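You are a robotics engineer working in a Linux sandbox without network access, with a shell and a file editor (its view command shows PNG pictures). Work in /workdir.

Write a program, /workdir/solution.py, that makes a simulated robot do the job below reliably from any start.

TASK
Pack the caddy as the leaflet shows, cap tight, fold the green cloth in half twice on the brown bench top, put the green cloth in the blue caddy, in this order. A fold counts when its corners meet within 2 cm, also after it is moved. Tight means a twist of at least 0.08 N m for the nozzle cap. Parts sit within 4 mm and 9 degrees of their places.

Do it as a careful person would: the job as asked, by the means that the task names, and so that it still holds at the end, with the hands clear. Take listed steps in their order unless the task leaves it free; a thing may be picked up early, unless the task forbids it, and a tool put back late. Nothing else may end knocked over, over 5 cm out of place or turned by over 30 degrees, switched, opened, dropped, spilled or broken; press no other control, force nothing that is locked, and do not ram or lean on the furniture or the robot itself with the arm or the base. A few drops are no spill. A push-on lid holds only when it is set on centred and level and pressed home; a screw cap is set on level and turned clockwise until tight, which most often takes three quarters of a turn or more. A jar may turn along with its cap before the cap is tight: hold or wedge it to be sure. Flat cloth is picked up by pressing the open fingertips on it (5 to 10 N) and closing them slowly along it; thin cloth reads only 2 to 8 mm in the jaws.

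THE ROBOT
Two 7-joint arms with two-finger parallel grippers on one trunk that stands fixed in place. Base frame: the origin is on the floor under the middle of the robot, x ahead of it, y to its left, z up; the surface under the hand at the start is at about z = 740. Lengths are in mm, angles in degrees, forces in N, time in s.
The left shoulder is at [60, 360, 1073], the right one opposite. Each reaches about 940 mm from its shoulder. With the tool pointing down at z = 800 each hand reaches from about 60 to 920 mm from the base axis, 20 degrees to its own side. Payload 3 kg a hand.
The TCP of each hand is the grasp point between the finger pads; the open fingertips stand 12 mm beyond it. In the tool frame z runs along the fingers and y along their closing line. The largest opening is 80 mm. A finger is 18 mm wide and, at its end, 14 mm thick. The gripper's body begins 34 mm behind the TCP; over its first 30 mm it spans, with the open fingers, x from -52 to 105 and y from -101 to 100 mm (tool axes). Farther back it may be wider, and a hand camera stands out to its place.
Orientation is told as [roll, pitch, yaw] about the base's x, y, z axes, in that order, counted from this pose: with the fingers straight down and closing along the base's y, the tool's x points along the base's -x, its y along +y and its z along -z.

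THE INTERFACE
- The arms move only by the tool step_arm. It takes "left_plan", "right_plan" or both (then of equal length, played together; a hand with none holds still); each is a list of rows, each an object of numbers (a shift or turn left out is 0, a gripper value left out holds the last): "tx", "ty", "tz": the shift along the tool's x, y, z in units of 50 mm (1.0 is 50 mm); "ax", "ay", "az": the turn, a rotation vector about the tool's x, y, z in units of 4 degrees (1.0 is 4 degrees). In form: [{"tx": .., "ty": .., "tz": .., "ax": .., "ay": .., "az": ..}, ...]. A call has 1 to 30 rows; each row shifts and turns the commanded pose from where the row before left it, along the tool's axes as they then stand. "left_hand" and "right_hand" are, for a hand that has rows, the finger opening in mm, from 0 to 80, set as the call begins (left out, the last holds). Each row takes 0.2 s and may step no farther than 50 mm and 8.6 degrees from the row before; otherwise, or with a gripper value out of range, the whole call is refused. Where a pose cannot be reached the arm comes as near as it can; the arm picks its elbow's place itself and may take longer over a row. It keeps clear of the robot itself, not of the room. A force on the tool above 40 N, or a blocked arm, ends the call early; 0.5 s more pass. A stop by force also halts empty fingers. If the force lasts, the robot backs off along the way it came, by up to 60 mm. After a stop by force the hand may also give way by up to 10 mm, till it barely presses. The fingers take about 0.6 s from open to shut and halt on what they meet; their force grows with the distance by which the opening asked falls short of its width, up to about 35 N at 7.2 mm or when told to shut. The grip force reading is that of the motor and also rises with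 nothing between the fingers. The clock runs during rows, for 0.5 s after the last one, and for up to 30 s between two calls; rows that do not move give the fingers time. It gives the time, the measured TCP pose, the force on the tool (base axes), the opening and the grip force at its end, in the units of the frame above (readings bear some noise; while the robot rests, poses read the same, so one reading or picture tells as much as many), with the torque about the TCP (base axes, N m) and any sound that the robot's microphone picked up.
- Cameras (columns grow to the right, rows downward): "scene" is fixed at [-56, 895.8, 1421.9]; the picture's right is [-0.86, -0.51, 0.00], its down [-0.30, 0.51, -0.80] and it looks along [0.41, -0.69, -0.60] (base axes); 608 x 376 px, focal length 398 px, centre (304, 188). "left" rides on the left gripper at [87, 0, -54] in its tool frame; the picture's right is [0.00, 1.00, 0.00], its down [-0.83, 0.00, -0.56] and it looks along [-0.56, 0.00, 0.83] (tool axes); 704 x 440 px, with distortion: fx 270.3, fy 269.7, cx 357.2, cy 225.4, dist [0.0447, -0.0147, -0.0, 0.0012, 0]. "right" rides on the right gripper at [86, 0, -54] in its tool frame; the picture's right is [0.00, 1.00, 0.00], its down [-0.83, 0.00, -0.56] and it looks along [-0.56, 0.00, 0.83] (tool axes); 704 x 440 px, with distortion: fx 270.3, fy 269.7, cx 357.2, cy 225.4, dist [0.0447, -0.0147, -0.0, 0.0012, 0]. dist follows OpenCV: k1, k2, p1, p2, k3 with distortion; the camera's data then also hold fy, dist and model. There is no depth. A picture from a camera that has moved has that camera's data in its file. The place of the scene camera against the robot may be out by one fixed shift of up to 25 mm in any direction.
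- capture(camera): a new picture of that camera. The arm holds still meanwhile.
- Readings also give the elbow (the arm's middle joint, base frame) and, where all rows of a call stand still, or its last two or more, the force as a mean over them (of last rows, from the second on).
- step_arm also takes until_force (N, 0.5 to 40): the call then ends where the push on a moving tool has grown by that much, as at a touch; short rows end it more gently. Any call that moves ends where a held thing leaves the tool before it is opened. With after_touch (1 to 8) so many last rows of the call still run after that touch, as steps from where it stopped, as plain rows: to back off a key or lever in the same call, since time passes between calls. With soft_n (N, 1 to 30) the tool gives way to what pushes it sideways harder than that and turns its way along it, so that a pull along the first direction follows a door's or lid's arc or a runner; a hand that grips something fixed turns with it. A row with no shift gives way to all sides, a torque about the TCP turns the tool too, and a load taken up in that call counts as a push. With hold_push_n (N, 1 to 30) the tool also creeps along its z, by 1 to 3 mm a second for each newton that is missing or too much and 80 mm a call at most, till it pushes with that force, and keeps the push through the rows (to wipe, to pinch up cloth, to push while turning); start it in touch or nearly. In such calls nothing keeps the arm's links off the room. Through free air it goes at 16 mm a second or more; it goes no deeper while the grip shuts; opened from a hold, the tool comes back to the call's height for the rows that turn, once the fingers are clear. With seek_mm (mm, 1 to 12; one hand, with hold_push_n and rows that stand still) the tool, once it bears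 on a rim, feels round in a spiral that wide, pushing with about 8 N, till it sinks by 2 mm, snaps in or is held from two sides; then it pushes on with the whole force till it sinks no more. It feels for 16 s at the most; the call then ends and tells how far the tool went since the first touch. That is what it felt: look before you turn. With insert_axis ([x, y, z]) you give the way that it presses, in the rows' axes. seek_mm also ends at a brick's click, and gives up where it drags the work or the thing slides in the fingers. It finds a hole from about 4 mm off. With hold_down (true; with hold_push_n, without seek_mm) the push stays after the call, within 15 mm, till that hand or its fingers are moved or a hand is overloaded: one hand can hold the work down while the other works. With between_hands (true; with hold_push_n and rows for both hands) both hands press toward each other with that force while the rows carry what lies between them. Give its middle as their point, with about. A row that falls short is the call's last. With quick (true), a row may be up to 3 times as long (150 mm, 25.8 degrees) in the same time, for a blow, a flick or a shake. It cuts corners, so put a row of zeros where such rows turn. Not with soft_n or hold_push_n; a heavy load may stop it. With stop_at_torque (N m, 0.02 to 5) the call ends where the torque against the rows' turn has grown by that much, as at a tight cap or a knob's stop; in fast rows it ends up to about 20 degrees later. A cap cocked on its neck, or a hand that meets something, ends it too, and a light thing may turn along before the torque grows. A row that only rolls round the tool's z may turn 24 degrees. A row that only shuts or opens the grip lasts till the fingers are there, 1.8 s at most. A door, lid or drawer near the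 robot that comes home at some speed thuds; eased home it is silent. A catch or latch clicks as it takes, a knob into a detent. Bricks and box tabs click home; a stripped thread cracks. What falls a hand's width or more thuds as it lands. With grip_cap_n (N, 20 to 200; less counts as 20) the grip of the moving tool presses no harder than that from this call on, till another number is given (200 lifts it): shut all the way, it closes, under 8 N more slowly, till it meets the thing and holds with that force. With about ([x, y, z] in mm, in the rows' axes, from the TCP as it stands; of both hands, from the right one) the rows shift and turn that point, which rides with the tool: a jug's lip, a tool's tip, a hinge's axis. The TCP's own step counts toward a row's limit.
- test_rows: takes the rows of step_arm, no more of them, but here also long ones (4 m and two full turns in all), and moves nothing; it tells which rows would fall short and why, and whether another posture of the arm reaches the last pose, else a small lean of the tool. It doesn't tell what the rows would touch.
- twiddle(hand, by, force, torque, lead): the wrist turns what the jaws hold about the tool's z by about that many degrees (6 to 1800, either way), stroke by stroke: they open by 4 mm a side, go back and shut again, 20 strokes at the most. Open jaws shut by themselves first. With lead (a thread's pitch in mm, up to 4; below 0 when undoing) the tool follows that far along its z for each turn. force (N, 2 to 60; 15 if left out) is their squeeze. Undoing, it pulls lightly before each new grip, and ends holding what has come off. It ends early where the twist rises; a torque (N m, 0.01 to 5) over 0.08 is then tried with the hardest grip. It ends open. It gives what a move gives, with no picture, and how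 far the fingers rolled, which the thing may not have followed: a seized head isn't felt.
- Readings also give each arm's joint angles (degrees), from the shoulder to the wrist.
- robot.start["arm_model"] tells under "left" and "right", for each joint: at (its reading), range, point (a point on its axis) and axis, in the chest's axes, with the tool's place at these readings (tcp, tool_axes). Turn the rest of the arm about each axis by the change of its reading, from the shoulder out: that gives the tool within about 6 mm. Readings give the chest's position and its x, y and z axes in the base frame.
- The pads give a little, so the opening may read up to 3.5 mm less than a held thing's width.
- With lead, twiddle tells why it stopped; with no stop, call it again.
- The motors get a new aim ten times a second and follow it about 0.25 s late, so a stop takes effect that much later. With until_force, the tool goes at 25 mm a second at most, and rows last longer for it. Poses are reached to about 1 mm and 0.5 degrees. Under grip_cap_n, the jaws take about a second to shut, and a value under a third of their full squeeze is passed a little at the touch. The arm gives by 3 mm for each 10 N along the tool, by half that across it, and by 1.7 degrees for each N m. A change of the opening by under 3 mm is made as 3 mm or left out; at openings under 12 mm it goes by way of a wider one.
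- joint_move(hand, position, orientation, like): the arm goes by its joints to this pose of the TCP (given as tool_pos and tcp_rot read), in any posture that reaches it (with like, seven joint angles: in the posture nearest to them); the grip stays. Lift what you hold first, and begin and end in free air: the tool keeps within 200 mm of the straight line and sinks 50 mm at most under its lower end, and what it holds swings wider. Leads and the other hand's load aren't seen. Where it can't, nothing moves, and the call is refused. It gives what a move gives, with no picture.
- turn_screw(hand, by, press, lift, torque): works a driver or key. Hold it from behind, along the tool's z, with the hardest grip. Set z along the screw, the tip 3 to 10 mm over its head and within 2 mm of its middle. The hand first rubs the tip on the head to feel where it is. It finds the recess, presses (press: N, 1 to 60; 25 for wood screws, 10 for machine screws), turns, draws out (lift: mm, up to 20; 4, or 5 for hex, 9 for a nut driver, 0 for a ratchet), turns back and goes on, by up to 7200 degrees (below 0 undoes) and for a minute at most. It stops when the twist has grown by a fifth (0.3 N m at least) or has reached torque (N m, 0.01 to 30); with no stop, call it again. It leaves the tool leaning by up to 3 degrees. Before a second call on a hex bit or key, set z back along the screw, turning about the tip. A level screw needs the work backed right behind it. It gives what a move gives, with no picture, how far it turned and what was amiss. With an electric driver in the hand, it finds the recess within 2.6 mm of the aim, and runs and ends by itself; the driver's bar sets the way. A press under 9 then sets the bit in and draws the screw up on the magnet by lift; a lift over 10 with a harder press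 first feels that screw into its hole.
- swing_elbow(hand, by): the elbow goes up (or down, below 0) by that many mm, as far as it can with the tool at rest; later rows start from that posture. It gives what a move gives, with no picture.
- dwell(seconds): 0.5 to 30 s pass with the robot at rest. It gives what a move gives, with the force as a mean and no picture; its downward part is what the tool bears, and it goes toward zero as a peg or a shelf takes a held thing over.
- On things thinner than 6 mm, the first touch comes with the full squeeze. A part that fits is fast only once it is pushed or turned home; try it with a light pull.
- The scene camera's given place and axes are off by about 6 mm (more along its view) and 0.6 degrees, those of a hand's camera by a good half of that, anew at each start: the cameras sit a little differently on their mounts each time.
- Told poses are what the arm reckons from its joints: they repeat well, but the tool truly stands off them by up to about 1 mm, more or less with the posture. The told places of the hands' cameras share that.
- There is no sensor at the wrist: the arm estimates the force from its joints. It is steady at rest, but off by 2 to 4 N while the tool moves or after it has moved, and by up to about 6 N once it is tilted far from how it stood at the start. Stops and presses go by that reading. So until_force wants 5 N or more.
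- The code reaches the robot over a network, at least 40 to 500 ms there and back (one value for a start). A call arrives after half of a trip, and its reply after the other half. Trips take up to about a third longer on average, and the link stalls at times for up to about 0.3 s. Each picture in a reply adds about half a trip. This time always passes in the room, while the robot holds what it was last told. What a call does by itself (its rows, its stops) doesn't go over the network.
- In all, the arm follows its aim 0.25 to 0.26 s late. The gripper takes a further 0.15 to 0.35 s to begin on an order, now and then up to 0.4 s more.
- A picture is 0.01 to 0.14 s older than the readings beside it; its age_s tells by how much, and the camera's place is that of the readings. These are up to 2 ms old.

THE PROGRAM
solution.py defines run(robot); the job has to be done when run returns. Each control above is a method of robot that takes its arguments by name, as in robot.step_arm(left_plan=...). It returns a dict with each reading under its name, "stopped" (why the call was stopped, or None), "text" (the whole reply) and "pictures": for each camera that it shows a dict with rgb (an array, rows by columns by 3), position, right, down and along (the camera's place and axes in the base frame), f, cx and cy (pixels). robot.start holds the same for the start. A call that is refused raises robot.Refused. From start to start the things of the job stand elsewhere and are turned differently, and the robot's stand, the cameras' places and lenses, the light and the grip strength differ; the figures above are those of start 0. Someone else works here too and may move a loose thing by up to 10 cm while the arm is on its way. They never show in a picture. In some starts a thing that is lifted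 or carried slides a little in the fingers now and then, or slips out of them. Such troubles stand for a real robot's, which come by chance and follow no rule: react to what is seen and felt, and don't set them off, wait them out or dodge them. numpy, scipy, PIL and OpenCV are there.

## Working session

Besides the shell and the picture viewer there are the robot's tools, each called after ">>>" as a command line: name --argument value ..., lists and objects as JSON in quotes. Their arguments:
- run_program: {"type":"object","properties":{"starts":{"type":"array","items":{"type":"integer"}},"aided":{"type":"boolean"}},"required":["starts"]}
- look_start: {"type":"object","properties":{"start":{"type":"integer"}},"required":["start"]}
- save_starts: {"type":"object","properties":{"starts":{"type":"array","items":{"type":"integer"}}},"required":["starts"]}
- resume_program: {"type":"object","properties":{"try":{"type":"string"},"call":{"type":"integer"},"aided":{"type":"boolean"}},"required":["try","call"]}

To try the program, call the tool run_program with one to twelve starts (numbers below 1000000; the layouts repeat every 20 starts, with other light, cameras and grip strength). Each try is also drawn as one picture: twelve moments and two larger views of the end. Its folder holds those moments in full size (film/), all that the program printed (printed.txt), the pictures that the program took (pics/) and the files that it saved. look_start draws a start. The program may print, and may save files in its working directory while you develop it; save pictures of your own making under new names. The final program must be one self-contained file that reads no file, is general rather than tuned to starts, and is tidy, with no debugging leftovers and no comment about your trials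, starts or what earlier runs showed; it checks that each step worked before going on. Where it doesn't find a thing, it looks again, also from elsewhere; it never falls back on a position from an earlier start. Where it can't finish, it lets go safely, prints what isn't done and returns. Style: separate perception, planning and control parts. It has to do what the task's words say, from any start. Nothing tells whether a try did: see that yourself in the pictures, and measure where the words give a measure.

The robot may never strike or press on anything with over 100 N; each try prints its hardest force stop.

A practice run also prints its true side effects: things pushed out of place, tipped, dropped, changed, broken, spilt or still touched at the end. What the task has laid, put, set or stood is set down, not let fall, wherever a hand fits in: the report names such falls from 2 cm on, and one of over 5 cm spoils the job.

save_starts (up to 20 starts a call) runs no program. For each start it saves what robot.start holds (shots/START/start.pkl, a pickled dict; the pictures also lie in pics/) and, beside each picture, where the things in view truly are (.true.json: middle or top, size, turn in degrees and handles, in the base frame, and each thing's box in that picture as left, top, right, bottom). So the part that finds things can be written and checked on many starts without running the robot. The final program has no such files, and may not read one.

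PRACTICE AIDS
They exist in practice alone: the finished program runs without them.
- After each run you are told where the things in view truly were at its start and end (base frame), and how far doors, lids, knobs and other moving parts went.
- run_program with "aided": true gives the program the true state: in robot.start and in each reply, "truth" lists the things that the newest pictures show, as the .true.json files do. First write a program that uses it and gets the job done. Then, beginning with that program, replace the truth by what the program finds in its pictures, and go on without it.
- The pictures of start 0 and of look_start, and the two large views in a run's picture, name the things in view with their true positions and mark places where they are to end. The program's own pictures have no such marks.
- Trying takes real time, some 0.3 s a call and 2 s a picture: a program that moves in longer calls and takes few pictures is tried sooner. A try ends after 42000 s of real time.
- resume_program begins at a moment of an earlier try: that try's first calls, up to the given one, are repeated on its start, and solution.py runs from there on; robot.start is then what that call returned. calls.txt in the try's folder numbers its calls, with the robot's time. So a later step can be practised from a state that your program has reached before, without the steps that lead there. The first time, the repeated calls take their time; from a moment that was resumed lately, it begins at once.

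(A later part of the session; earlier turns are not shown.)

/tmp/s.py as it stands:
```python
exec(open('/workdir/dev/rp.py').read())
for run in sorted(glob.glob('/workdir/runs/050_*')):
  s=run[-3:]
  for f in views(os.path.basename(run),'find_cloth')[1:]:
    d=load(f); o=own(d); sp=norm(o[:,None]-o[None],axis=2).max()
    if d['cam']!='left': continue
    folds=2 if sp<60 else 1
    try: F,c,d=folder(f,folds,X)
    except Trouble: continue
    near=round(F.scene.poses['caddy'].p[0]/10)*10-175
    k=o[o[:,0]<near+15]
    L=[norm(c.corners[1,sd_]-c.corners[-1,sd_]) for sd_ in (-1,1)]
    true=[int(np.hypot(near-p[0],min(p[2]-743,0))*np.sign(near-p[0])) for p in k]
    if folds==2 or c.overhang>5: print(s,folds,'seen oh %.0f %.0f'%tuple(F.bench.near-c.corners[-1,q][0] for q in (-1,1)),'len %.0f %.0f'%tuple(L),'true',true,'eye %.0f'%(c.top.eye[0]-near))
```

```bash
cd /workdir; cat dev/stl.sh; bash dev/stl.sh 054; bash dev/stl.sh 053; cat dev/t29.py; python3 dev/t29.py 054; python3 dev/t29.py 053
```

```text
#!/bin/bash
# stl.sh RUN : corner offsets at: landing, after fold 2, at the clamp, before release, end
for d in /workdir/runs/$1*; do python3 - $d <<'P'
import sys,re
L=open(sys.argv[1]+'/log.txt').read().split('\n'); S=[l for l in L if l.startswith('ST ')]
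def last(tag,k=-1):
    s=[l for l in S if l.split()[1]==tag]
    return re.sub(r'\s+','',s[k].split('] ',1)[1].rsplit(' ',1)[0])[1:-1]+' '+s[k].split()[-1] if s else '-'
def l1(tag,k): 
    s=[l for l in S if l.split()[1]==tag]; return [int(v) for v in re.findall(r'-?\d+',s[k].split('L1')[1])[:2]] if s else [0,0]
a,b=l1('step>fold_strip',0),l1('step>fold_strip',-1)
f2=[l for l in L if l.startswith('second_fold')]; lean=re.findall(r',-(\d+)\)',f2[-1]) if f2 else ''
print(sys.argv[1].split('start')[1],*lean,'drag',b[0]-a[0],b[1]-a[1],'F2',last('step>fold_strip'),'| CL',last('clamp>grip'),'w',*[re.search(r'\[(.*?)\]',l).group(1).replace(', ','/') for l in L if l.startswith('clamp w')],'| END',last('stow>play'),'sh',sum(l.startswith('shoves') for l in L))
P
done
680 drag 0 0 F2 - | CL - w | END - sh 0
682 drag 0 0 F2 [7,2,1],[7,-2,3],[6,5,5] 9.3 | CL [-8,-1,1],[-8,3,3],[-8,-3,2] 9.1 w 2.6/2.6 4.2/4.4 | END [0,-2,2],[4,-1,4],[8,-1,5] 9.5 sh 4
683 drag 0 0 F2 [4,-2,2],[10,7,8],[-50,1,7] 60.3 | CL [1,5,2],[-34,2,1],[28,4,12] 63.0 w 2.6/2.5 4.3/4.8 | END [10,9,2],[-7,-6,3],[54,8,14] 63.5 sh 5
685 drag 0 0 F2 [6,1,2],[4,-5,4],[4,-2,6] 7.5 | CL [-5,0,1],[-3,6,4],[-4,5,4] 7.8 w 2.6/2.6 4.1/4.2 | END [0,0,2],[8,3,5],[21,8,5] 23.0 sh 3
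686 drag 0 0 F2 - | CL - w | END - sh 0
687 drag 0 0 F2 [6,-1,2],[21,16,1],[17,15,5] 26.4 | CL [-6,3,2],[-21,-14,-3],[-20,-12,-2] 25.4 w 2.6/2.6 3.6/4.0 | END [1,1,2],[-7,-15,3],[1,-10,5] 17.9 sh 4
688 drag 0 0 F2 [5,-1,2],[8,-4,3],[-66,-4,9] 74.2 | CL [-6,6,3],[-20,6,5],[44,19,6] 65.3 w 2.6/2.5 4.7/3.4 | END - sh 4
693 drag 0 0 F2 [6,-1,2],[10,2,4],[9,9,11] 16.8 | CL [-7,1,1],[-12,-2,1],[-11,-8,0] 13.6 w 3.0/2.6 4.4/4.4 | END [-1,-1,1],[0,-5,5],[5,-5,7] 9.9 sh 3
695 drag 0 0 F2 - | CL [-17,2,2],[33,9,3],[83,-30,-3] 105.1 w 1.9/2.6 2.6/3.5 | END - sh 5
697 drag 0 0 F2 [6,0,2],[12,1,3],[14,5,5] 15.7 | CL [-7,0,2],[-13,-1,3],[-15,-5,2] 15.9 w 2.6/2.6 4.2/4.5 | END [-2,-3,1],[-3,-4,4],[-2,-3,6] 7.0 sh 3
698 drag 0 0 F2 [5,-4,2],[0,-11,3],[-4,-5,5] 11.4 | CL [-6,4,2],[-1,11,5],[3,6,4] 12.1 w 2.6/2.6 4.0/4.0 | END [-4,0,2],[0,4,4],[17,6,5] 22.0 sh 4
699 drag 0 0 F2 [5,0,2],[11,4,3],[13,10,5] 17.1 | CL [-6,3,3],[-13,-1,2],[-15,-6,2] 16.3 w 2.7/2.7 4.6/4.6 | END [-2,-1,1],[-4,-10,3],[-2,-10,5] 11.4 sh 3
660 drag 0 0 F2 [8,-2,2],[-2,8,7],[11,-1,8] 15.8 | CL [-6,2,-2],[-6,2,11],[-12,4,-2] 14.5 w 2.6/2.6 | END - sh 6
661 drag 0 0 F2 [7,0,2],[3,1,8],[7,-6,3] 9.7 | CL [-6,0,1],[-4,1,3],[-6,7,5] 10.5 w 2.8/2.7 4.2/4.3 | END [0,0,2],[7,2,8],[3,5,4] 10.8 sh 3
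663 drag 0 0 F2 [4,-5,2],[-2,-5,7],[3,-12,3] 12.7 | CL [-5,5,3],[0,6,5],[-4,12,6] 14.0 w 3.1/2.8 4.7/4.3 | END [0,1,1],[10,10,6],[4,10,4] 15.4 sh 5
664 drag 0 0 F2 [7,1,1],[16,-4,3],[16,0,5] 16.8 | CL [-7,0,0],[-16,5,4],[-17,3,4] 17.7 w 2.6/2.6 4.1/4.1 | END [-4,-2,1],[-10,1,3],[-8,0,5] 10.5 sh 3
665 drag 0 1 F2 [10,1,0],[18,3,3],[16,8,5] 18.6 | CL [-10,-1,1],[-17,-3,2],[-16,-7,1] 17.5 w 2.7/2.5 4.0/4.2 | END [-4,-3,1],[-5,-6,4],[-2,-5,6] 8.8 sh 2
666 drag 0 0 F2 [6,0,2],[0,-7,3],[-4,-3,5] 10.9 | CL [-5,2,2],[1,10,6],[4,8,6] 11.7 w 2.7/2.6 4.4/4.2 | END [0,3,2],[5,9,4],[12,11,5] 17.0 sh 6
667 drag 0 0 F2 [7,-3,2],[20,14,3],[17,16,5] 24.6 | CL [-7,2,2],[-21,-14,-3],[-17,-14,-2] 25.4 w 2.7/2.5 3.4/3.8 | END [-2,-1,2],[-7,-21,2],[-4,-24,6] 25.1 sh 3
669 drag 0 0 F2 [7,1,1],[15,7,6],[10,14,9] 19.4 | CL [-7,0,1],[-17,-6,0],[-12,-12,-1] 18.0 w 2.6/2.6 4.0/4.3 | END [-2,-1,1],[-4,-11,8],[3,-16,10] 19.1 sh 2
670 drag 0 0 F2 [6,1,1],[13,-4,3],[13,3,5] 14.2 | CL [-6,1,1],[-13,5,4],[-14,0,4] 14.6 w 2.7/2.3 4.1/4.1 | END [-2,1,2],[-1,9,3],[2,8,5] 9.6 sh 2
672 drag 0 0 F2 [9,0,1],[18,5,4],[15,11,5] 19.3 | CL [-9,1,1],[-18,-4,0],[-16,-9,0] 18.4 w 2.8/2.5 4.1/4.1 | END [-6,0,2],[-10,-5,4],[-7,-6,5] 11.9 sh 3
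674 drag 0 0 F2 [6,1,1],[8,5,3],[8,13,5] 16.1 | CL [-7,0,2],[-9,-4,1],[-10,-10,0] 14.1 w 2.9/2.7 4.1/4.5 | END [-2,-2,1],[1,-9,3],[6,-9,6] 12.4 sh 3
675 drag 0 0 F2 [6,0,2],[-5,-3,10],[1,-12,4] 13.9 | CL [-6,3,2],[4,13,6],[-1,19,6] 19.9 w 2.6/2.4 4.6/4.1 | END [-12,10,11],[-31,36,12],[-22,21,-1] 49.0 sh 4
# fold 2 error budget
import sys,re,glob,numpy as np,ast
np.set_printoptions(precision=0,suppress=True,linewidth=220)
def nums(s): return [float(x) for x in re.findall(r'-?\d+\.?\d*',s)]
for run in sys.argv[1:]:
  for d in sorted(glob.glob('/workdir/runs/%s_*'%run)):
    L=open(d+'/log.txt').read().split('\n'); k=[i for i,l in enumerate(L) if l.startswith('ST fold_strip>grip')]
    if not k: continue
    k=k[0]; S=[l for l in L[:k+3] if l.startswith('ST ')][-3:]
    def own(l):
        v=np.array(nums(l.split('L1')[1])[:12]).reshape(4,3); v[1:]+=v[0]; return v
    b,c,e=[own(l) for l in S]
    tr=np.array(nums(re.search(r' r \[(.*?)\]',L[k-3]).group(1))); tl=np.array(nums(re.search(r' l \[(.*?)\]',L[k-3]).group(1)))
    fc=[l for l in L if l.startswith('far_corners')][0]; f=np.array(nums(fc.split('own')[0])).reshape(2,3)
    ic=[i for i,l in enumerate(L) if l.startswith('clamp w')][0]; cl=np.array(nums(L[ic].split('own')[1])[:12]).reshape(4,3); tc=np.array(nums(re.search(r' r \[(.*?)\]',L[ic-1]).group(1))); tcl=np.array(nums(re.search(r' l \[(.*?)\]',L[ic-1]).group(1)))
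    pre=[l for l in L[:ic] if l.startswith('find_cloth')][-1]; po=np.array(nums(pre.split('own')[1])[:12]).reshape(4,3); er=pre.split('err')[1].split('own')[0]
    near=np.argsort(po[:,0])[:2]
    print(d[-3:],'pre y',po[near,1]-tc[1],'z',po[near,2]-740,'post y',cl[near,1]-tc[1],'x',cl[near,0]-tc[0],'span %.0f'%(tcl[1]-tc[1]),'| far-L1',(f[0]-b[0])[:2],'hd %.0f'%(np.degrees(np.arctan2(*(f[1]-f[0])[[1,0]]))-90),'tcp-L1',(tr-b[0])[:2],'hem',(b[2:]-tr).ravel(),'| end-tcp',(e[2:]-tr)[:,:2].ravel(),'end',(e[1:]-e[0])[:,:2].ravel())
682 pre y [-11. -17.] z [-19. -11.] post y [ -6. -15.] x [-12.  -7.] span 122 | far-L1 [ 9. -1.] hd -2 tcp-L1 [-38.  23.] hem [  6. -13.  10.   8.  -1.  14.] | end-tcp [ 45. -25.  44. -18.] end [ 7.  2.  7. -2.  6.  5.]
683 pre y [-14. -18.] z [-13.  -6.] post y [ -9. -14.] x [-14.  -8.] span 123 | far-L1 [ 6. -5.] hd -3 tcp-L1 [-41.  17.] hem [  4. -12.  10.   7.  -3.  16.] | end-tcp [ 51. -10.  -9. -16.] end [  4.  -2.  10.   7. -50.   1.]
685 pre y [-15. -19.] z [-11.  -4.] post y [-12. -16.] x [-10.  -4.] span 121 | far-L1 [ 7. -2.] hd -3 tcp-L1 [-40.  23.] hem [  4. -14.   8.   8.  -6.  14.] | end-tcp [ 44. -28.  44. -25.] end [ 6.  1.  4. -5.  4. -2.]
687 pre y [-13. -17.] z [-14.  -7.] post y [ -9. -14.] x [-5.  1.] span 124 | far-L1 [ 8. -3.] hd -5 tcp-L1 [-36.  22.] hem [  1. -15.   3.   3.  -6.   8.] | end-tcp [57. -6. 53. -7.] end [ 6. -1. 21. 16. 17. 15.]
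688 pre y [-14. -17.] z [-13.  -6.] post y [-11. -15.] x [-10.  -4.] span 122 | far-L1 [ 7. -5.] hd -3 tcp-L1 [-41.  22.] hem [  4. -14.   7.   6.  -6.  13.] | end-tcp [ 49. -26. -25. -26.] end [  5.  -1.   8.  -4. -66.  -4.]
693 pre y [-15. -18.] z [-20. -11.] post y [ -8. -14.] x [-14. -11.] span 121 | far-L1 [ 9. -5.] hd -3 tcp-L1 [-39.  21.] hem [  6. -11.  12.   8.  -2.  16.] | end-tcp [ 49. -19.  48. -12.] end [ 6. -1. 10.  2.  9.  9.]
697 pre y [-15. -19.] z [-14.  -7.] post y [-11. -16.] x [-12.  -6.] span 122 | far-L1 [ 8. -2.] hd -2 tcp-L1 [-40.  23.] hem [  5. -15.   8.   8.  -6.  14.] | end-tcp [ 52. -22.  54. -18.] end [ 6.  0. 12.  1. 14.  5.]
698 pre y [-14. -18.] z [-17. -10.] post y [ -8. -14.] x [-8. -4.] span 122 | far-L1 [ 9. -8.] hd -4 tcp-L1 [-36.  16.] hem [  3. -13.   7.   5.  -3.  11.] | end-tcp [ 36. -27.  32. -21.] end [  5.  -4.   0. -11.  -4.  -5.]
699 pre y [-14. -18.] z [-13.  -7.] post y [-10. -15.] x [-14.  -8.] span 123 | far-L1 [ 8. -5.] hd -3 tcp-L1 [-39.  19.] hem [  4. -12.   9.   7.  -3.  15.] | end-tcp [ 50. -15.  52.  -9.] end [ 5.  0. 11.  4. 13. 10.]
660 pre y [-17. -10.] z [-16. -30.] post y [-16.   6.] x [ 1. 13.] span 125 | far-L1 [12. -7.] hd -4 tcp-L1 [-25.  12.] hem [ -7.   0. -11.  -1. -16.   2.] | end-tcp [ 23.  -4.  36. -14.] end [ 8. -2. -2.  8. 11. -1.]
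661 pre y [-13. -17.] z [-24. -12.] post y [ -6. -16.] x [-9. -8.] span 121 | far-L1 [ 8. -3.] hd -3 tcp-L1 [-42.  19.] hem [  6.   1.  12.   8. -10.  14.] | end-tcp [ 45. -18.  49. -25.] end [ 7.  0.  3.  1.  7. -6.]
663 pre y [-13. -18.] z [-21. -14.] post y [ -6. -16.] x [-6. -7.] span 120 | far-L1 [ 4. -8.] hd -3 tcp-L1 [-44.  11.] hem [  5.  -2.  10.   6. -14.  11.] | end-tcp [ 42. -16.  47. -23.] end [  4.  -5.  -2.  -5.   3. -12.]
664 pre y [-12. -19.] z [-15.  -6.] post y [ 6. -4.] x [-26. -22.] span 121 | far-L1 [ 8. -3.] hd -1 tcp-L1 [-38.  16.] hem [ 9.  4. 18.  8. 16. 20.] | end-tcp [ 54. -20.  54. -16.] end [ 7.  1. 16. -4. 16.  0.]
665 pre y [-14. -18.] z [-17. -10.] post y [ -6. -12.] x [-16. -12.] span 122 | far-L1 [12.  1.] hd -4 tcp-L1 [-34.  21.] hem [ 6. -8. 12.  8.  0. 17.] | end-tcp [ 52. -17.  50. -12.] end [10.  1. 18.  3. 16.  8.]
666 pre y [-17. -20.] z [-19. -11.] post y [-11. -16.] x [-14.  -8.] span 122 | far-L1 [ 7. -2.] hd -2 tcp-L1 [-42.  17.] hem [  6. -13.  10.   9.  -5.  16.] | end-tcp [ 42. -24.  38. -20.] end [ 6.  0.  0. -7. -4. -3.]
667 pre y [-14. -18.] z [-17. -11.] post y [ -4. -11.] x [-11. -10.] span 124 | far-L1 [10. -6.] hd -5 tcp-L1 [-35.  16.] hem [ 4. -7.  9.  5.  2. 11.] | end-tcp [55. -2. 52. -0.] end [ 7. -3. 20. 14. 17. 16.]
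669 pre y [-14. -20.] z [-24. -12.] post y [ -8. -17.] x [-7. -6.] span 121 | far-L1 [ 8. -4.] hd -2 tcp-L1 [-39.  18.] hem [  4. -15.  10.   4.  -4.  10.] | end-tcp [ 54. -11.  49.  -4.] end [ 7.  1. 15.  7. 10. 14.]
670 pre y [-16. -20.] z [-16.  -9.] post y [ -6. -13.] x [-21. -15.] span 122 | far-L1 [ 8. -1.] hd -4 tcp-L1 [-38.  20.] hem [ 7. -7. 14. 10.  3. 19.] | end-tcp [ 51. -24.  51. -17.] end [ 6.  1. 13. -4. 13.  3.]
672 pre y [-10. -14.] z [-20. -11.] post y [ -4. -10.] x [-8. -8.] span 128 | far-L1 [13. -4.] hd -5 tcp-L1 [-31.  16.] hem [ 4. -9.  9.  4.  0. 10.] | end-tcp [ 49. -11.  46.  -5.] end [ 9.  0. 18.  5. 15. 11.]
674 pre y [-13. -18.] z [-17. -10.] post y [ -5. -12.] x [-11.  -6.] span 121 | far-L1 [ 7. -1.] hd -3 tcp-L1 [-41.  18.] hem [  6. -10.   9.   7.   0.  13.] | end-tcp [ 49. -13.  49.  -5.] end [ 6.  1.  8.  5.  8. 13.]
675 pre y [-19. -14.] z [-13. -26.] post y [-18.  -1.] x [-11.  -3.] span 122 | far-L1 [ 8. -3.] hd -2 tcp-L1 [-38.  16.] hem [  2.   1.   4.   4. -14.  15.] | end-tcp [ 33. -19.  39. -28.] end [  6.   0.  -5.  -3.   1. -12.]
```

```bash
cd /workdir; for r in 049 050 052; do echo $r; bash dev/stl.sh $r | cut -c1-75; grep -hE "^(FOLD_TIP|LANDING|    steps = \(\(0, 82)" $(ls -d runs/${r}_* | head -1)/solution.py; done; python3 dev/t29.py 050 2>&1 | cut -d'|' -f2,3
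```

```text
049
564 45 34 drag 10 -3 F2 [7,1,1],[4,11,3],[-12,7,6] 20.5 | CL [-8,-1,1],[-4,
566 45 45 drag 18 -1 F2 [5,-3,2],[6,4,3],[-2,7,7] 13.2 | CL [-5,2,2],[-5,-4
569 45 45 drag 15 5 F2 [6,-2,2],[-1,3,3],[-11,7,6] 19.6 | CL [-5,2,2],[1,-2
570 45 45 drag 18 9 F2 [6,1,2],[-1,6,3],[-6,11,5] 15.9 | CL [-7,-1,1],[-1,-
585 45 45 drag 1 1 F2 [4,-4,1],[20,0,9],[11,0,8] 21.9 | CL [-4,1,13],[-20,-
592 45 45 drag 19 9 F2 [5,-3,2],[11,1,3],[1,2,6] 11.4 | CL [-5,4,2],[-12,2,
595 45 45 drag 17 0 F2 [12,0,0],[18,10,9],[5,7,7] 22.5 | CL [-14,0,0],[-19,
597 45 34 drag 9 -2 F2 [13,1,0],[21,13,4],[6,14,5] 25.0 | CL [-14,-2,0],[-1
600 45 45 drag 0 0 F2 - | CL - w | END - sh 8
603 45 45 drag 4 6 F2 [4,-2,2],[5,2,3],[-13,0,9] 19.1 | CL [-4,2,2],[-4,-2,
607 57 15 drag -9 -7 F2 [6,-4,2],[20,13,1],[12,20,7] 25.2 | CL [-7,3,2],[-1
614 45 45 drag 13 5 F2 [7,0,2],[11,2,3],[15,11,5] 19.3 | CL - w 2.8/2.8 | E
    steps = ((0, 82, 0, 0), (35, 88, 0.3, 0.7), (95, 110, 1, 1), (175, 160, 1, 0.8), (250, 85, 1, 0.3), (340, 18, 1, 0))
LANDING, EASING = 18.0, 12.0
050
620 drag 16 0 F2 [6,-4,1],[18,5,13],[23,-5,1] 23.6 | CL - w 2.6/2.6 | END -
621 drag 8 -1 F2 [7,-2,1],[14,-1,6],[23,-5,6] 24.3 | CL [-8,2,1],[-16,3,5],
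623 drag 14 -6 F2 [4,-4,2],[6,-6,3],[-5,-4,5] 11.4 | CL [-5,4,3],[-7,6,5],[
624 drag 14 4 F2 [6,-1,2],[-9,2,8],[3,-2,3] 16.4 | CL [-6,3,3],[6,1,3],[-3,
625 drag 10 4 F2 [6,-1,2],[12,-3,3],[4,2,5] 12.7 | CL [-6,1,2],[-11,3,4],[-
626 drag 5 1 F2 [7,-1,1],[20,-8,1],[16,-2,5] 21.6 | CL [-8,0,0],[-23,6,3],[
627 drag 11 2 F2 [5,-1,2],[12,11,3],[2,11,9] 16.6 | CL [-5,1,1],[-13,-11,-1
629 drag 11 -6 F2 [7,-2,2],[9,-3,3],[5,2,5] 9.9 | CL [-7,1,1],[-9,2,3],[-4,
630 drag 12 0 F2 [6,-2,1],[14,-8,3],[16,0,3] 16.4 | CL [-6,3,1],[-14,10,5],
632 drag 21 9 F2 [6,1,2],[-3,-1,11],[5,-3,3] 12.9 | CL [-7,0,1],[1,3,4],[-6
634 drag 6 0 F2 [11,2,0],[12,9,8],[17,4,4] 17.9 | CL [-11,-2,0],[-14,-9,0],
635 drag 10 1 F2 [6,-1,1],[17,-9,2],[12,-3,4] 19.3 | CL [-7,1,1],[-18,9,5],
    steps = ((0, 82, 0, 0), (35, 88, 0.3, 0.7), (95, 110, 1, 1), (175, 160, 1, 0.8), (250, 85, 1, 0.3), (340, 18, 1, 0))
LANDING = {"right": vec(26, 7, 0), "left": vec(18, 7, 0)}  # a released hem falls forward and to the left by so much
052
640 drag 0 0 F2 [6,-1,2],[-5,0,3],[-9,5,6] 16.6 | CL - w 2.0/2.6 | END - sh
642 drag 25 -6 F2 [7,0,2],[-10,2,5],[6,5,10] 17.4 | CL [-7,-1,2],[8,-2,7],[
644 drag 31 1 F2 [7,1,1],[-27,1,7],[-12,-3,3] 34.5 | CL - w 2.7/2.7 | END -
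645 drag 32 -7 F2 [4,-3,2],[-11,-5,3],[-16,0,5] 20.4 | CL [5,-2,30],[-7,14,
646 drag 30 -1 F2 [7,0,2],[1,-3,3],[2,4,5] 7.3 | CL [-6,0,1],[0,5,4],[-1,2,
647 drag 22 -8 F2 [6,-3,2],[-29,7,7],[-7,2,3] 36.7 | CL [0,12,4],[-2,16,8],
651 drag 30 -6 F2 [7,0,2],[-3,3,12],[-26,0,5] 33.1 | CL [-22,12,7],[-13,15,
652 drag 33 -4 F2 [7,-3,2],[-4,3,16],[-3,-3,3] 18.8 | CL [-7,14,5],[2,16,8]
654 drag 33 9 F2 [7,0,2],[-2,-7,3],[-6,1,5] 13.4 | CL [-7,0,1],[2,6,3],[2,-
656 drag 18 -3 F2 [4,-3,2],[-16,-3,7],[-10,-5,6] 20.6 | CL - w 2.7/2.7 | EN
657 drag 29 -10 F2 [7,0,2],[-8,1,3],[-19,2,11] 27.6 | CL [-11,8,4],[3,13,6]
658 drag 38 8 F2 [6,0,2],[-14,-5,11],[-22,-3,13] 30.2 | CL - w 2.6/2.6 | EN
    steps = ((0, 82, 0, 0), (35, 88, 0.3, 0.7), (95, 110, 1, 1), (175, 160, 1, 0.8), (240, 80, 1, 0.3), (340, 18, 1, 0))
LANDING = {"right": vec(26, 7, 0), "left": vec(18, 7, 0)}  # a released hem falls forward and to the left by so much
 far-L1 [-11. -10.] hd -3 tcp-L1 [-35.  10.] hem [ -0.   2. -11.  -0.  -4.  13.] | end-tcp [ 53. -10.  58. -20.] end [ 6. -4. 18.  5. 23. -5.]
 far-L1 [ 0. -5.] hd -4 tcp-L1 [-33.  16.] hem [ 0.  7. 16.  0. -5. 17.] | end-tcp [ 48. -19.  57. -23.] end [ 7. -2. 14. -1. 23. -5.]
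 far-L1 [-5.  2.] hd -3 tcp-L1 [-41.  24.] hem [ -1. -12.  14.  -1.  -4.  18.] | end-tcp [ 48. -30.  37. -28.] end [ 4. -4.  6. -6. -5. -4.]
 far-L1 [-6. -7.] hd -3 tcp-L1 [-44.  14.] hem [ -1.  -1.   8.  -1. -10.  12.] | end-tcp [ 35. -13.  47. -17.] end [ 6. -1. -9.  2.  3. -2.]
 far-L1 [-2. -7.] hd -2 tcp-L1 [-39.  13.] hem [  0. -11.  12.  -1.  -2.  16.] | end-tcp [ 51. -17.  43. -12.] end [ 6. -1. 12. -3.  4.  2.]
 far-L1 [ 4. -4.] hd -3 tcp-L1 [-33.  18.] hem [ 0. -6. 14.  0.  3. 16.] | end-tcp [ 56. -26.  52. -20.] end [ 7. -1. 20. -8. 16. -2.]
 far-L1 [-4. -3.] hd -5 tcp-L1 [-39.  18.] hem [ -0. -12.   9.  -0.  -4.  12.] | end-tcp [51. -8. 41. -8.] end [ 5. -1. 12. 11.  2. 11.]
 far-L1 [-3.  5.] hd -3 tcp-L1 [-38.  27.] hem [  0. -12.  14.   0.  -2.  19.] | end-tcp [ 47. -30.  43. -25.] end [ 7. -2.  9. -3.  5.  2.]
 far-L1 [-5. -6.] hd -2 tcp-L1 [-43.  13.] hem [ 1. -9. 12. -0.  2. 13.] | end-tcp [ 58. -23.  60. -15.] end [ 6. -2. 14. -8. 16.  0.]
 far-L1 [-11. -13.] hd -2 tcp-L1 [-45.   9.] hem [ -2.  -2.   7.  -1. -12.   9.] | end-tcp [ 45. -12.  53. -14.] end [ 6.  1. -3. -1.  5. -3.]
 far-L1 [10.  2.] hd -2 tcp-L1 [-26.  23.] hem [ 1.  5. 15.  1. -3. 18.] | end-tcp [ 41. -12.  46. -17.] end [11.  2. 12.  9. 17.  4.]
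 far-L1 [-1. -5.] hd -2 tcp-L1 [-34.  16.] hem [ 0. -9. 16. -1.  2. 17.] | end-tcp [ 52. -26.  47. -20.] end [ 6. -1. 17. -9. 12. -3.]
```

```bash
cd /workdir; grep -n -B8 -A12 "^ST fold_strip>grip" runs/054_start688/log.txt | cut -c1-330; cat dev/c2.py | head -70
```

```text
475-clamp w [2.6, 2.5] own [[317, 121, 753], [323, 117, 755], [721, 120, 743], [715, 121, 741]] [0.3s]
476-   #296 step_ t759(2521) play  r [577.0, 139.3, 831.9] [-0.2, 57.1, -80.7] F[1.3, -0.4, -1.8] w2.6 q[40, 45, -5, 96, 89, 51, 49] l [577.4, 247.2, 831.0] [-0.7, 44.8, 89.3] F[5.4, 0.4, 0.0] w2.5 q[-31, 29, 34, 128, 51, 39, 45] 
477-   #297 pic v092 step>fold_strip>far_corners>look
478-   #298 pic v093 step>fold_strip>far_corners>look
479-far_corners {'right': array([695., 115.,   0.]), 'left': array([704., 281.,   0.])} own [[578, 133, 847], [580, 126, 841], [693, 119, 743], [688, 120, 741]] [0.4s]
480-   #299 step_ t762(2580) fold_strip  r [646.7, 141.5, 789.9] [-43.9, 48.0, -128.4] F[2.2, -0.1, -0.7] w2.6 q[34, 62, -6, 72, 83, 61, 84] l [663.2, 248.3, 790.1] [36.2, 38.5, 111.3] F[5.2, -1.6, -0.3] w2.5 q[-18, 53, 20, 89, 28, 71, 80] 
481-ST step>fold_strip L1 [688, 120, 741] [[5, -1, 2], [-37, 7, 56], [-35, 15, 62]] 73.9
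482-   #300 step_ t764(2599) grip  r [647.5, 140.9, 790.0] [-43.9, 47.5, -128.3] F[2.3, -1.4, -0.7] w21.6 q[35, 62, -6, 72, 83, 61, 85] l [663.6, 248.4, 790.4] [36.8, 38.8, 111.7] F[5.3, 0.3, -0.8] w21.5 q[-18, 53, 21, 89, 28, 71, 80] 
483:ST fold_strip>grip L1 [688, 120, 741] [[5, -1, 2], [-44, 4, 37], [-68, -3, 9]] 73.4
484-   #301 step_ t767(2626) fold_strip  r [646.8, 140.9, 924.1] [-43.9, 47.5, -128.3] F[1.9, -2.3, -1.5] w21.6 q[36, 47, -8, 81, 80, 64, 93] l [663.6, 248.6, 926.1] [36.7, 38.8, 111.7] F[5.0, -0.3, -2.5] w21.5 q[-21, 39, 23, 92, 30, 80, 86] 
485-ST step>fold_strip L1 [688, 120, 741] [[5, -1, 2], [8, -4, 3], [-66, -4, 9]] 74.2
486-   #302 step_ t771(2635) enter  r [482.0, -278.2, 1050.9] [-0.2, 0.1, 0.3] F[2.2, -0.6, 0.7] w21.6 q[37, -21, -25, 142, -10, 58, 19] 
487-   #303 step_ t773(2643) withdraw  l [503.3, 248.0, 1050.2] [36.7, 38.4, 112.0] F[5.5, 0.3, -0.9] w21.5 q[-28, 1, 25, 125, 42, 87, 81] 
488-   #304 joint t777(2652) enter  l [545.2, 168.0, 1050.4] [0.0, 20.1, -90.3] F[-0.4, 0.1, -1.3] w21.5 q[13, 2, 15, 118, -20, 70, -54] 
489-   #305 step_ t778(2654) reach  l [545.4, 167.9, 1059.3] [0.0, 20.0, -89.7] F[1.2, -0.4, -2.5] w21.5 q[13, 2, 15, 118, -19, 72, -54] 
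490-   #306 pic v094 step>find_cloth>look_from>look
491-find_cloth size [200.5 166.2] full 0.98 centre [598.7 196.4] head -0.8 err [[0, -1]] own [[622, 116, 750], [696, 116, 744], [693, 119, 743], [688, 120, 741]] SPREAD 74.2 [[5, -1, 2], [8, -4, 3], [-66, -4, 9]] [0.3s]
492-   #307 step_ t780(2663) enter  r [529.0, -73.8, 1050.6] [-0.3, 16.2, 0.0] F[1.5, -1.4, -0.9] w21.6 q[45, 10, -17, 107, 10, 78, 24] 
493-   #308 pic v095 step>stow>find_caddy>look_from>look
494-   #309 step_ t783(2671) enter  r [482.4, -277.9, 1051.4] [-0.1, 0.1, 0.4] F[2.2, -0.6, 1.0] w21.6 q[37, -21, -25, 142, -10, 58, 19] 
495-refit caddy [ 519.3 -109.4  739.9]/[-0.  0.] q0.90 err [-0.7  0.6 -0.1] true [520.0, -110.0, 761.0] yaw -90.0 tilt 0 [0.0s]
# 2D model of the doubled strip: two chains of 15 links, batch of B variants
import numpy as np, cv2
L0=400/15; N=16; RAD=1.0; G=9810.; DT=4e-4
SA=np.r_[0:15,16:31]; SB=SA+1
EXC=(np.arange(32)[:,None]==SA[None])|(np.arange(32)[:,None]==SB[None])
class Sim:
    def __init__(s,P,kb,muf,muc,quad=True,damp=3.):
        s.P=P.astype(float).copy(); s.V=np.zeros_like(s.P); s.B=len(P); f=lambda v:np.broadcast_to(np.asarray(v,float),(s.B,)).copy()
        s.kb,s.muf,s.muc,s.damp=f(kb),f(muf),f(muc),damp; s.quad=quad
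        s.m=np.ones(32); s.m[[0,15,16,31]]=.5
        s.T=np.zeros((s.B,32,30)); s.Tf=np.zeros((s.B,32)); s.n=0; s.edge=-1e9
        s.hold=None; s.caps=np.zeros((s.B,0,2,2)); s.cr=np.zeros(0); s.capv=np.zeros((s.B,0,2)); s.mu_cap=np.zeros(0); s.shots=[]
    def pairs(s):
        P=s.P; A=P[:,SA]; E=P[:,SB]-A; D=P[:,:,None]-A[:,None]
        t=np.clip((D*E[:,None]).sum(-1)/L0**2,0,1); d=np.linalg.norm(D-t[...,None]*E[:,None],axis=-1)
        s.pb,s.pn,s.ps=np.nonzero((d<7)&~EXC); s.ia=s.pb*32+SA[s.ps]; s.ib=s.ia+1; s.i=s.pb*32+s.pn; s.it=s.i*30+s.ps
    def step(s):
        if s.n%15==0: s.pairs()
        s.n+=1; B=s.B; Z=(s.P[...,0]+1j*s.P[...,1]); W=(s.V[...,0]+1j*s.V[...,1])
        F=-1j*G*s.m-s.damp*W*s.m
        z=Z.reshape(B,2,16); w=W.reshape(B,2,16); f=F.reshape(B,2,16)
        e=np.diff(z); l=np.abs(e); u=e/l; t=(4e5*(l-L0)+150*(np.diff(w)*u.conj()).real)*u; f[...,:-1]+=t; f[...,1:]-=t
        if s.quad: c=np.diff(e)*s.kb[:,None,None]+np.diff(w,2)*s.kb[:,None,None]*.02; f[...,:-2]-=c; f[...,1:-1]+=2*c; f[...,2:]-=c
        else:
            th=np.angle(u[...,1:]*u[...,:-1].conj()); om=(np.diff(w)*u.conj()).imag/L0; tq=(th+.02*np.diff(om))*s.kb[:,None,None]*L0
            a=1j*u[...,:-1]*tq; b=1j*u[...,1:]*tq; f[...,:-2]-=a; f[...,1:-1]+=a+b; f[...,2:]-=b
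        # floor
        pen=(RAD-Z.imag)*(Z.real>s.edge)*((Z.imag>-4)|(Z.real>s.edge+30)); Nn=np.maximum(2e5*pen-150*W.imag*(pen>0),0)*(pen>0); lim=Nn*s.muf[:,None]
        s.Tf=np.clip(s.Tf+W.real*DT*1e5,-lim,lim); F+=1j*Nn-np.clip(s.Tf+100*W.real,-lim,lim)
        # self contact
        z=Z.ravel(); w=W.ravel(); A=z[s.ia]; E=z[s.ib]-A; D=z[s.i]-A; t=np.clip((D*E.conj()).real/np.abs(E)**2,0,1); D=D-t*E; d=np.abs(D)+1e-9; n=D/d
        rv=(w[s.i]-w[s.ia]*(1-t)-w[s.ib]*t)*n.conj(); pen=2*RAD-d; Nn=np.maximum(1e5*pen-60*rv.real,0)*(pen>0); lim=Nn*s.muc[s.pb]
        T=s.T.ravel(); tt=np.clip(T[s.it]+rv.imag*DT*5e4,-lim,lim); T[s.it]=tt; c=(Nn-1j*np.clip(tt+40*rv.imag,-lim,lim))*n
        idx=np.r_[s.i,s.ia,s.ib]; val=np.r_[c,-c*(1-t),-c*t]; F+=(np.bincount(idx,val.real,B*32)+1j*np.bincount(idx,val.imag,B*32)).reshape(B,32)
        # capsules (walls, fingers)
        if len(s.cr):
            C=s.caps[...,0]+1j*s.caps[...,1]; CV=(s.capv[...,0]+1j*s.capv[...,1])[...,None]; r=s.cr[None,:,None]+RAD; mu=s.mu_cap[None,:,None]
            def force(D,rel):
                d=np.abs(D)+1e-9; n=D/d; pen=r-d; rv=rel*n.conj(); Nn=np.maximum(1e5*pen-60*rv.real,0)*(pen>0); return (Nn-1j*np.clip(250*rv.imag,-mu*Nn,mu*Nn))*n
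            A=C[:,:,0,None]; E=C[:,:,1,None]-A; D=Z[:,None]-A; t=np.clip((D*E.conj()).real/np.abs(E)**2,0,1); F+=force(D-t*E,W[:,None]-CV).sum(1)
            a=Z[:,None,SA]; E=Z[:,None,SB]-a; t=np.clip(((A-a)*E.conj()).real/np.abs(E)**2,0,1); c=force(a+t*E-A,W[:,None,SA]*(1-t)+W[:,None,SB]*t-CV)
            F[:,SA]+=(c*(1-t)).sum(1); F[:,SB]+=(c*t).sum(1)
        W=W+F/s.m*DT; Zn=Z+W*DT
        if s.hold is not None:
            ids,loc=s.hold; g=s.tcp[:,None]+loc*s.dirn[:,None]; W[:,ids]=(g-Z[:,ids])/DT; Zn[:,ids]=g
        s.P=np.stack([Zn.real,Zn.imag],-1); s.V=np.stack([W.real,W.imag],-1)
    def go(s,x,z,ang,dur,opening=None):
        """ang: direction of the hem (deg, 90 = up)"""
        f=lambda v:np.broadcast_to(np.asarray(v,float),(s.B,)); p1=f(x)+1j*f(z); a1=f(ang); p0,a0=s.tcp.copy(),s.ang.copy(); n=int(dur/DT); o0=getattr(s,'op',4.)
        for k in range(1,n+1):
            old=s.tcp; s.tcp=p0+(p1-p0)*k/n; s.ang=a0+(a1-a0)*k/n; s.dirn=np.exp(1j*np.radians(s.ang))
            if opening is not None: s.op=o0+(opening-o0)*k/n
            if s.hold is None and s.fingers:
                for j,sg in enumerate((-1,1)):
                    a=s.tcp+s.dirn*(-8+1j*sg*(s.op/2+7)); b=a+s.dirn*60; v=(s.tcp-old)/DT
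                    s.caps[:,-2+j]=np.stack([np.c_[a.real,a.imag],np.c_[b.real,b.imag]],1); s.capv[:,-2+j]=np.c_[v.real,v.imag]
            s.step()
        s.shots.append((s.P.copy(),s.caps.copy(),s.cr.copy()))
    fingers=False
    def add(s,a,b,r,mu):
        c=np.zeros((s.B,1,2,2)); c[:,0,0]=a; c[:,0,1]=b; s.caps=np.concatenate([s.caps,c],1); s.cr=np.r_[s.cr,r]; s.mu_cap=np.r_[s.mu_cap,mu]; s.capv=np.zeros((s.B,len(s.cr),2))
    def release(s,op):
        s.hold=None; s.fingers=True; s.op=op
        for _ in range(2): s.add((0,900),(0,999),7,.8)
    def draw(s,bs,path='/workdir/dev/v.png',x0=-170,x1=170,z1=150,k=.9,ks=None):
        rows=[]
        for b in bs:
            row=[]
            for P,C,R in [s.shots[i] for i in ks] if ks else s.shots:
                im=np.full((int((z1+10)*k),int((x1-x0)*k),3),255,np.uint8); px=lambda p:np.int32(np.c_[(p[...,0]-x0)*k,(z1-p[...,1])*k]*16)
```

```bash
cd /workdir; ls; wc -l src/*.py; cat mk.sh; cat dev/sub.py
```

```text
__pycache__
build.sh
dev
mk.sh
pics
runs
shots
solution.py
src
start0
   102 src/a_geometry.py
   252 src/b_models.py
   443 src/c_perception.py
   123 src/c_sight.py
   349 src/d_planning.py
   218 src/d_two_hands.py
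   150 src/e_control.py
   299 src/f_packing.py
   301 src/g_folding.py
    14 src/z_run.py
  2251 total
#!/bin/bash
# mk.sh [dev files...]: build solution.py
cd /workdir; (cat src/[a-z]_*.py; for f in "$@"; do cat dev/$f.py; done) > solution.py; python3 -m py_compile solution.py
def sub(f,a,b):
    s=open(f).read(); assert s.count(a)==1,(f,a[:60],s.count(a)); open(f,'w').write(s.replace(a,b))
A,B,C,D,E,F,G,Z=['/workdir/src/%s.py'%n for n in('a_geometry','b_models','c_perception','d_planning','e_control','f_packing','g_folding','z_run')]
def between(f,a,b,new):
    s=open(f).read(); i=s.index(a); j=s.index(b,i) if b else len(s); open(f,'w').write(s[:i]+new+s[j:])
T='/workdir/src/d_two_hands.py'; S='/workdir/src/c_sight.py'
```

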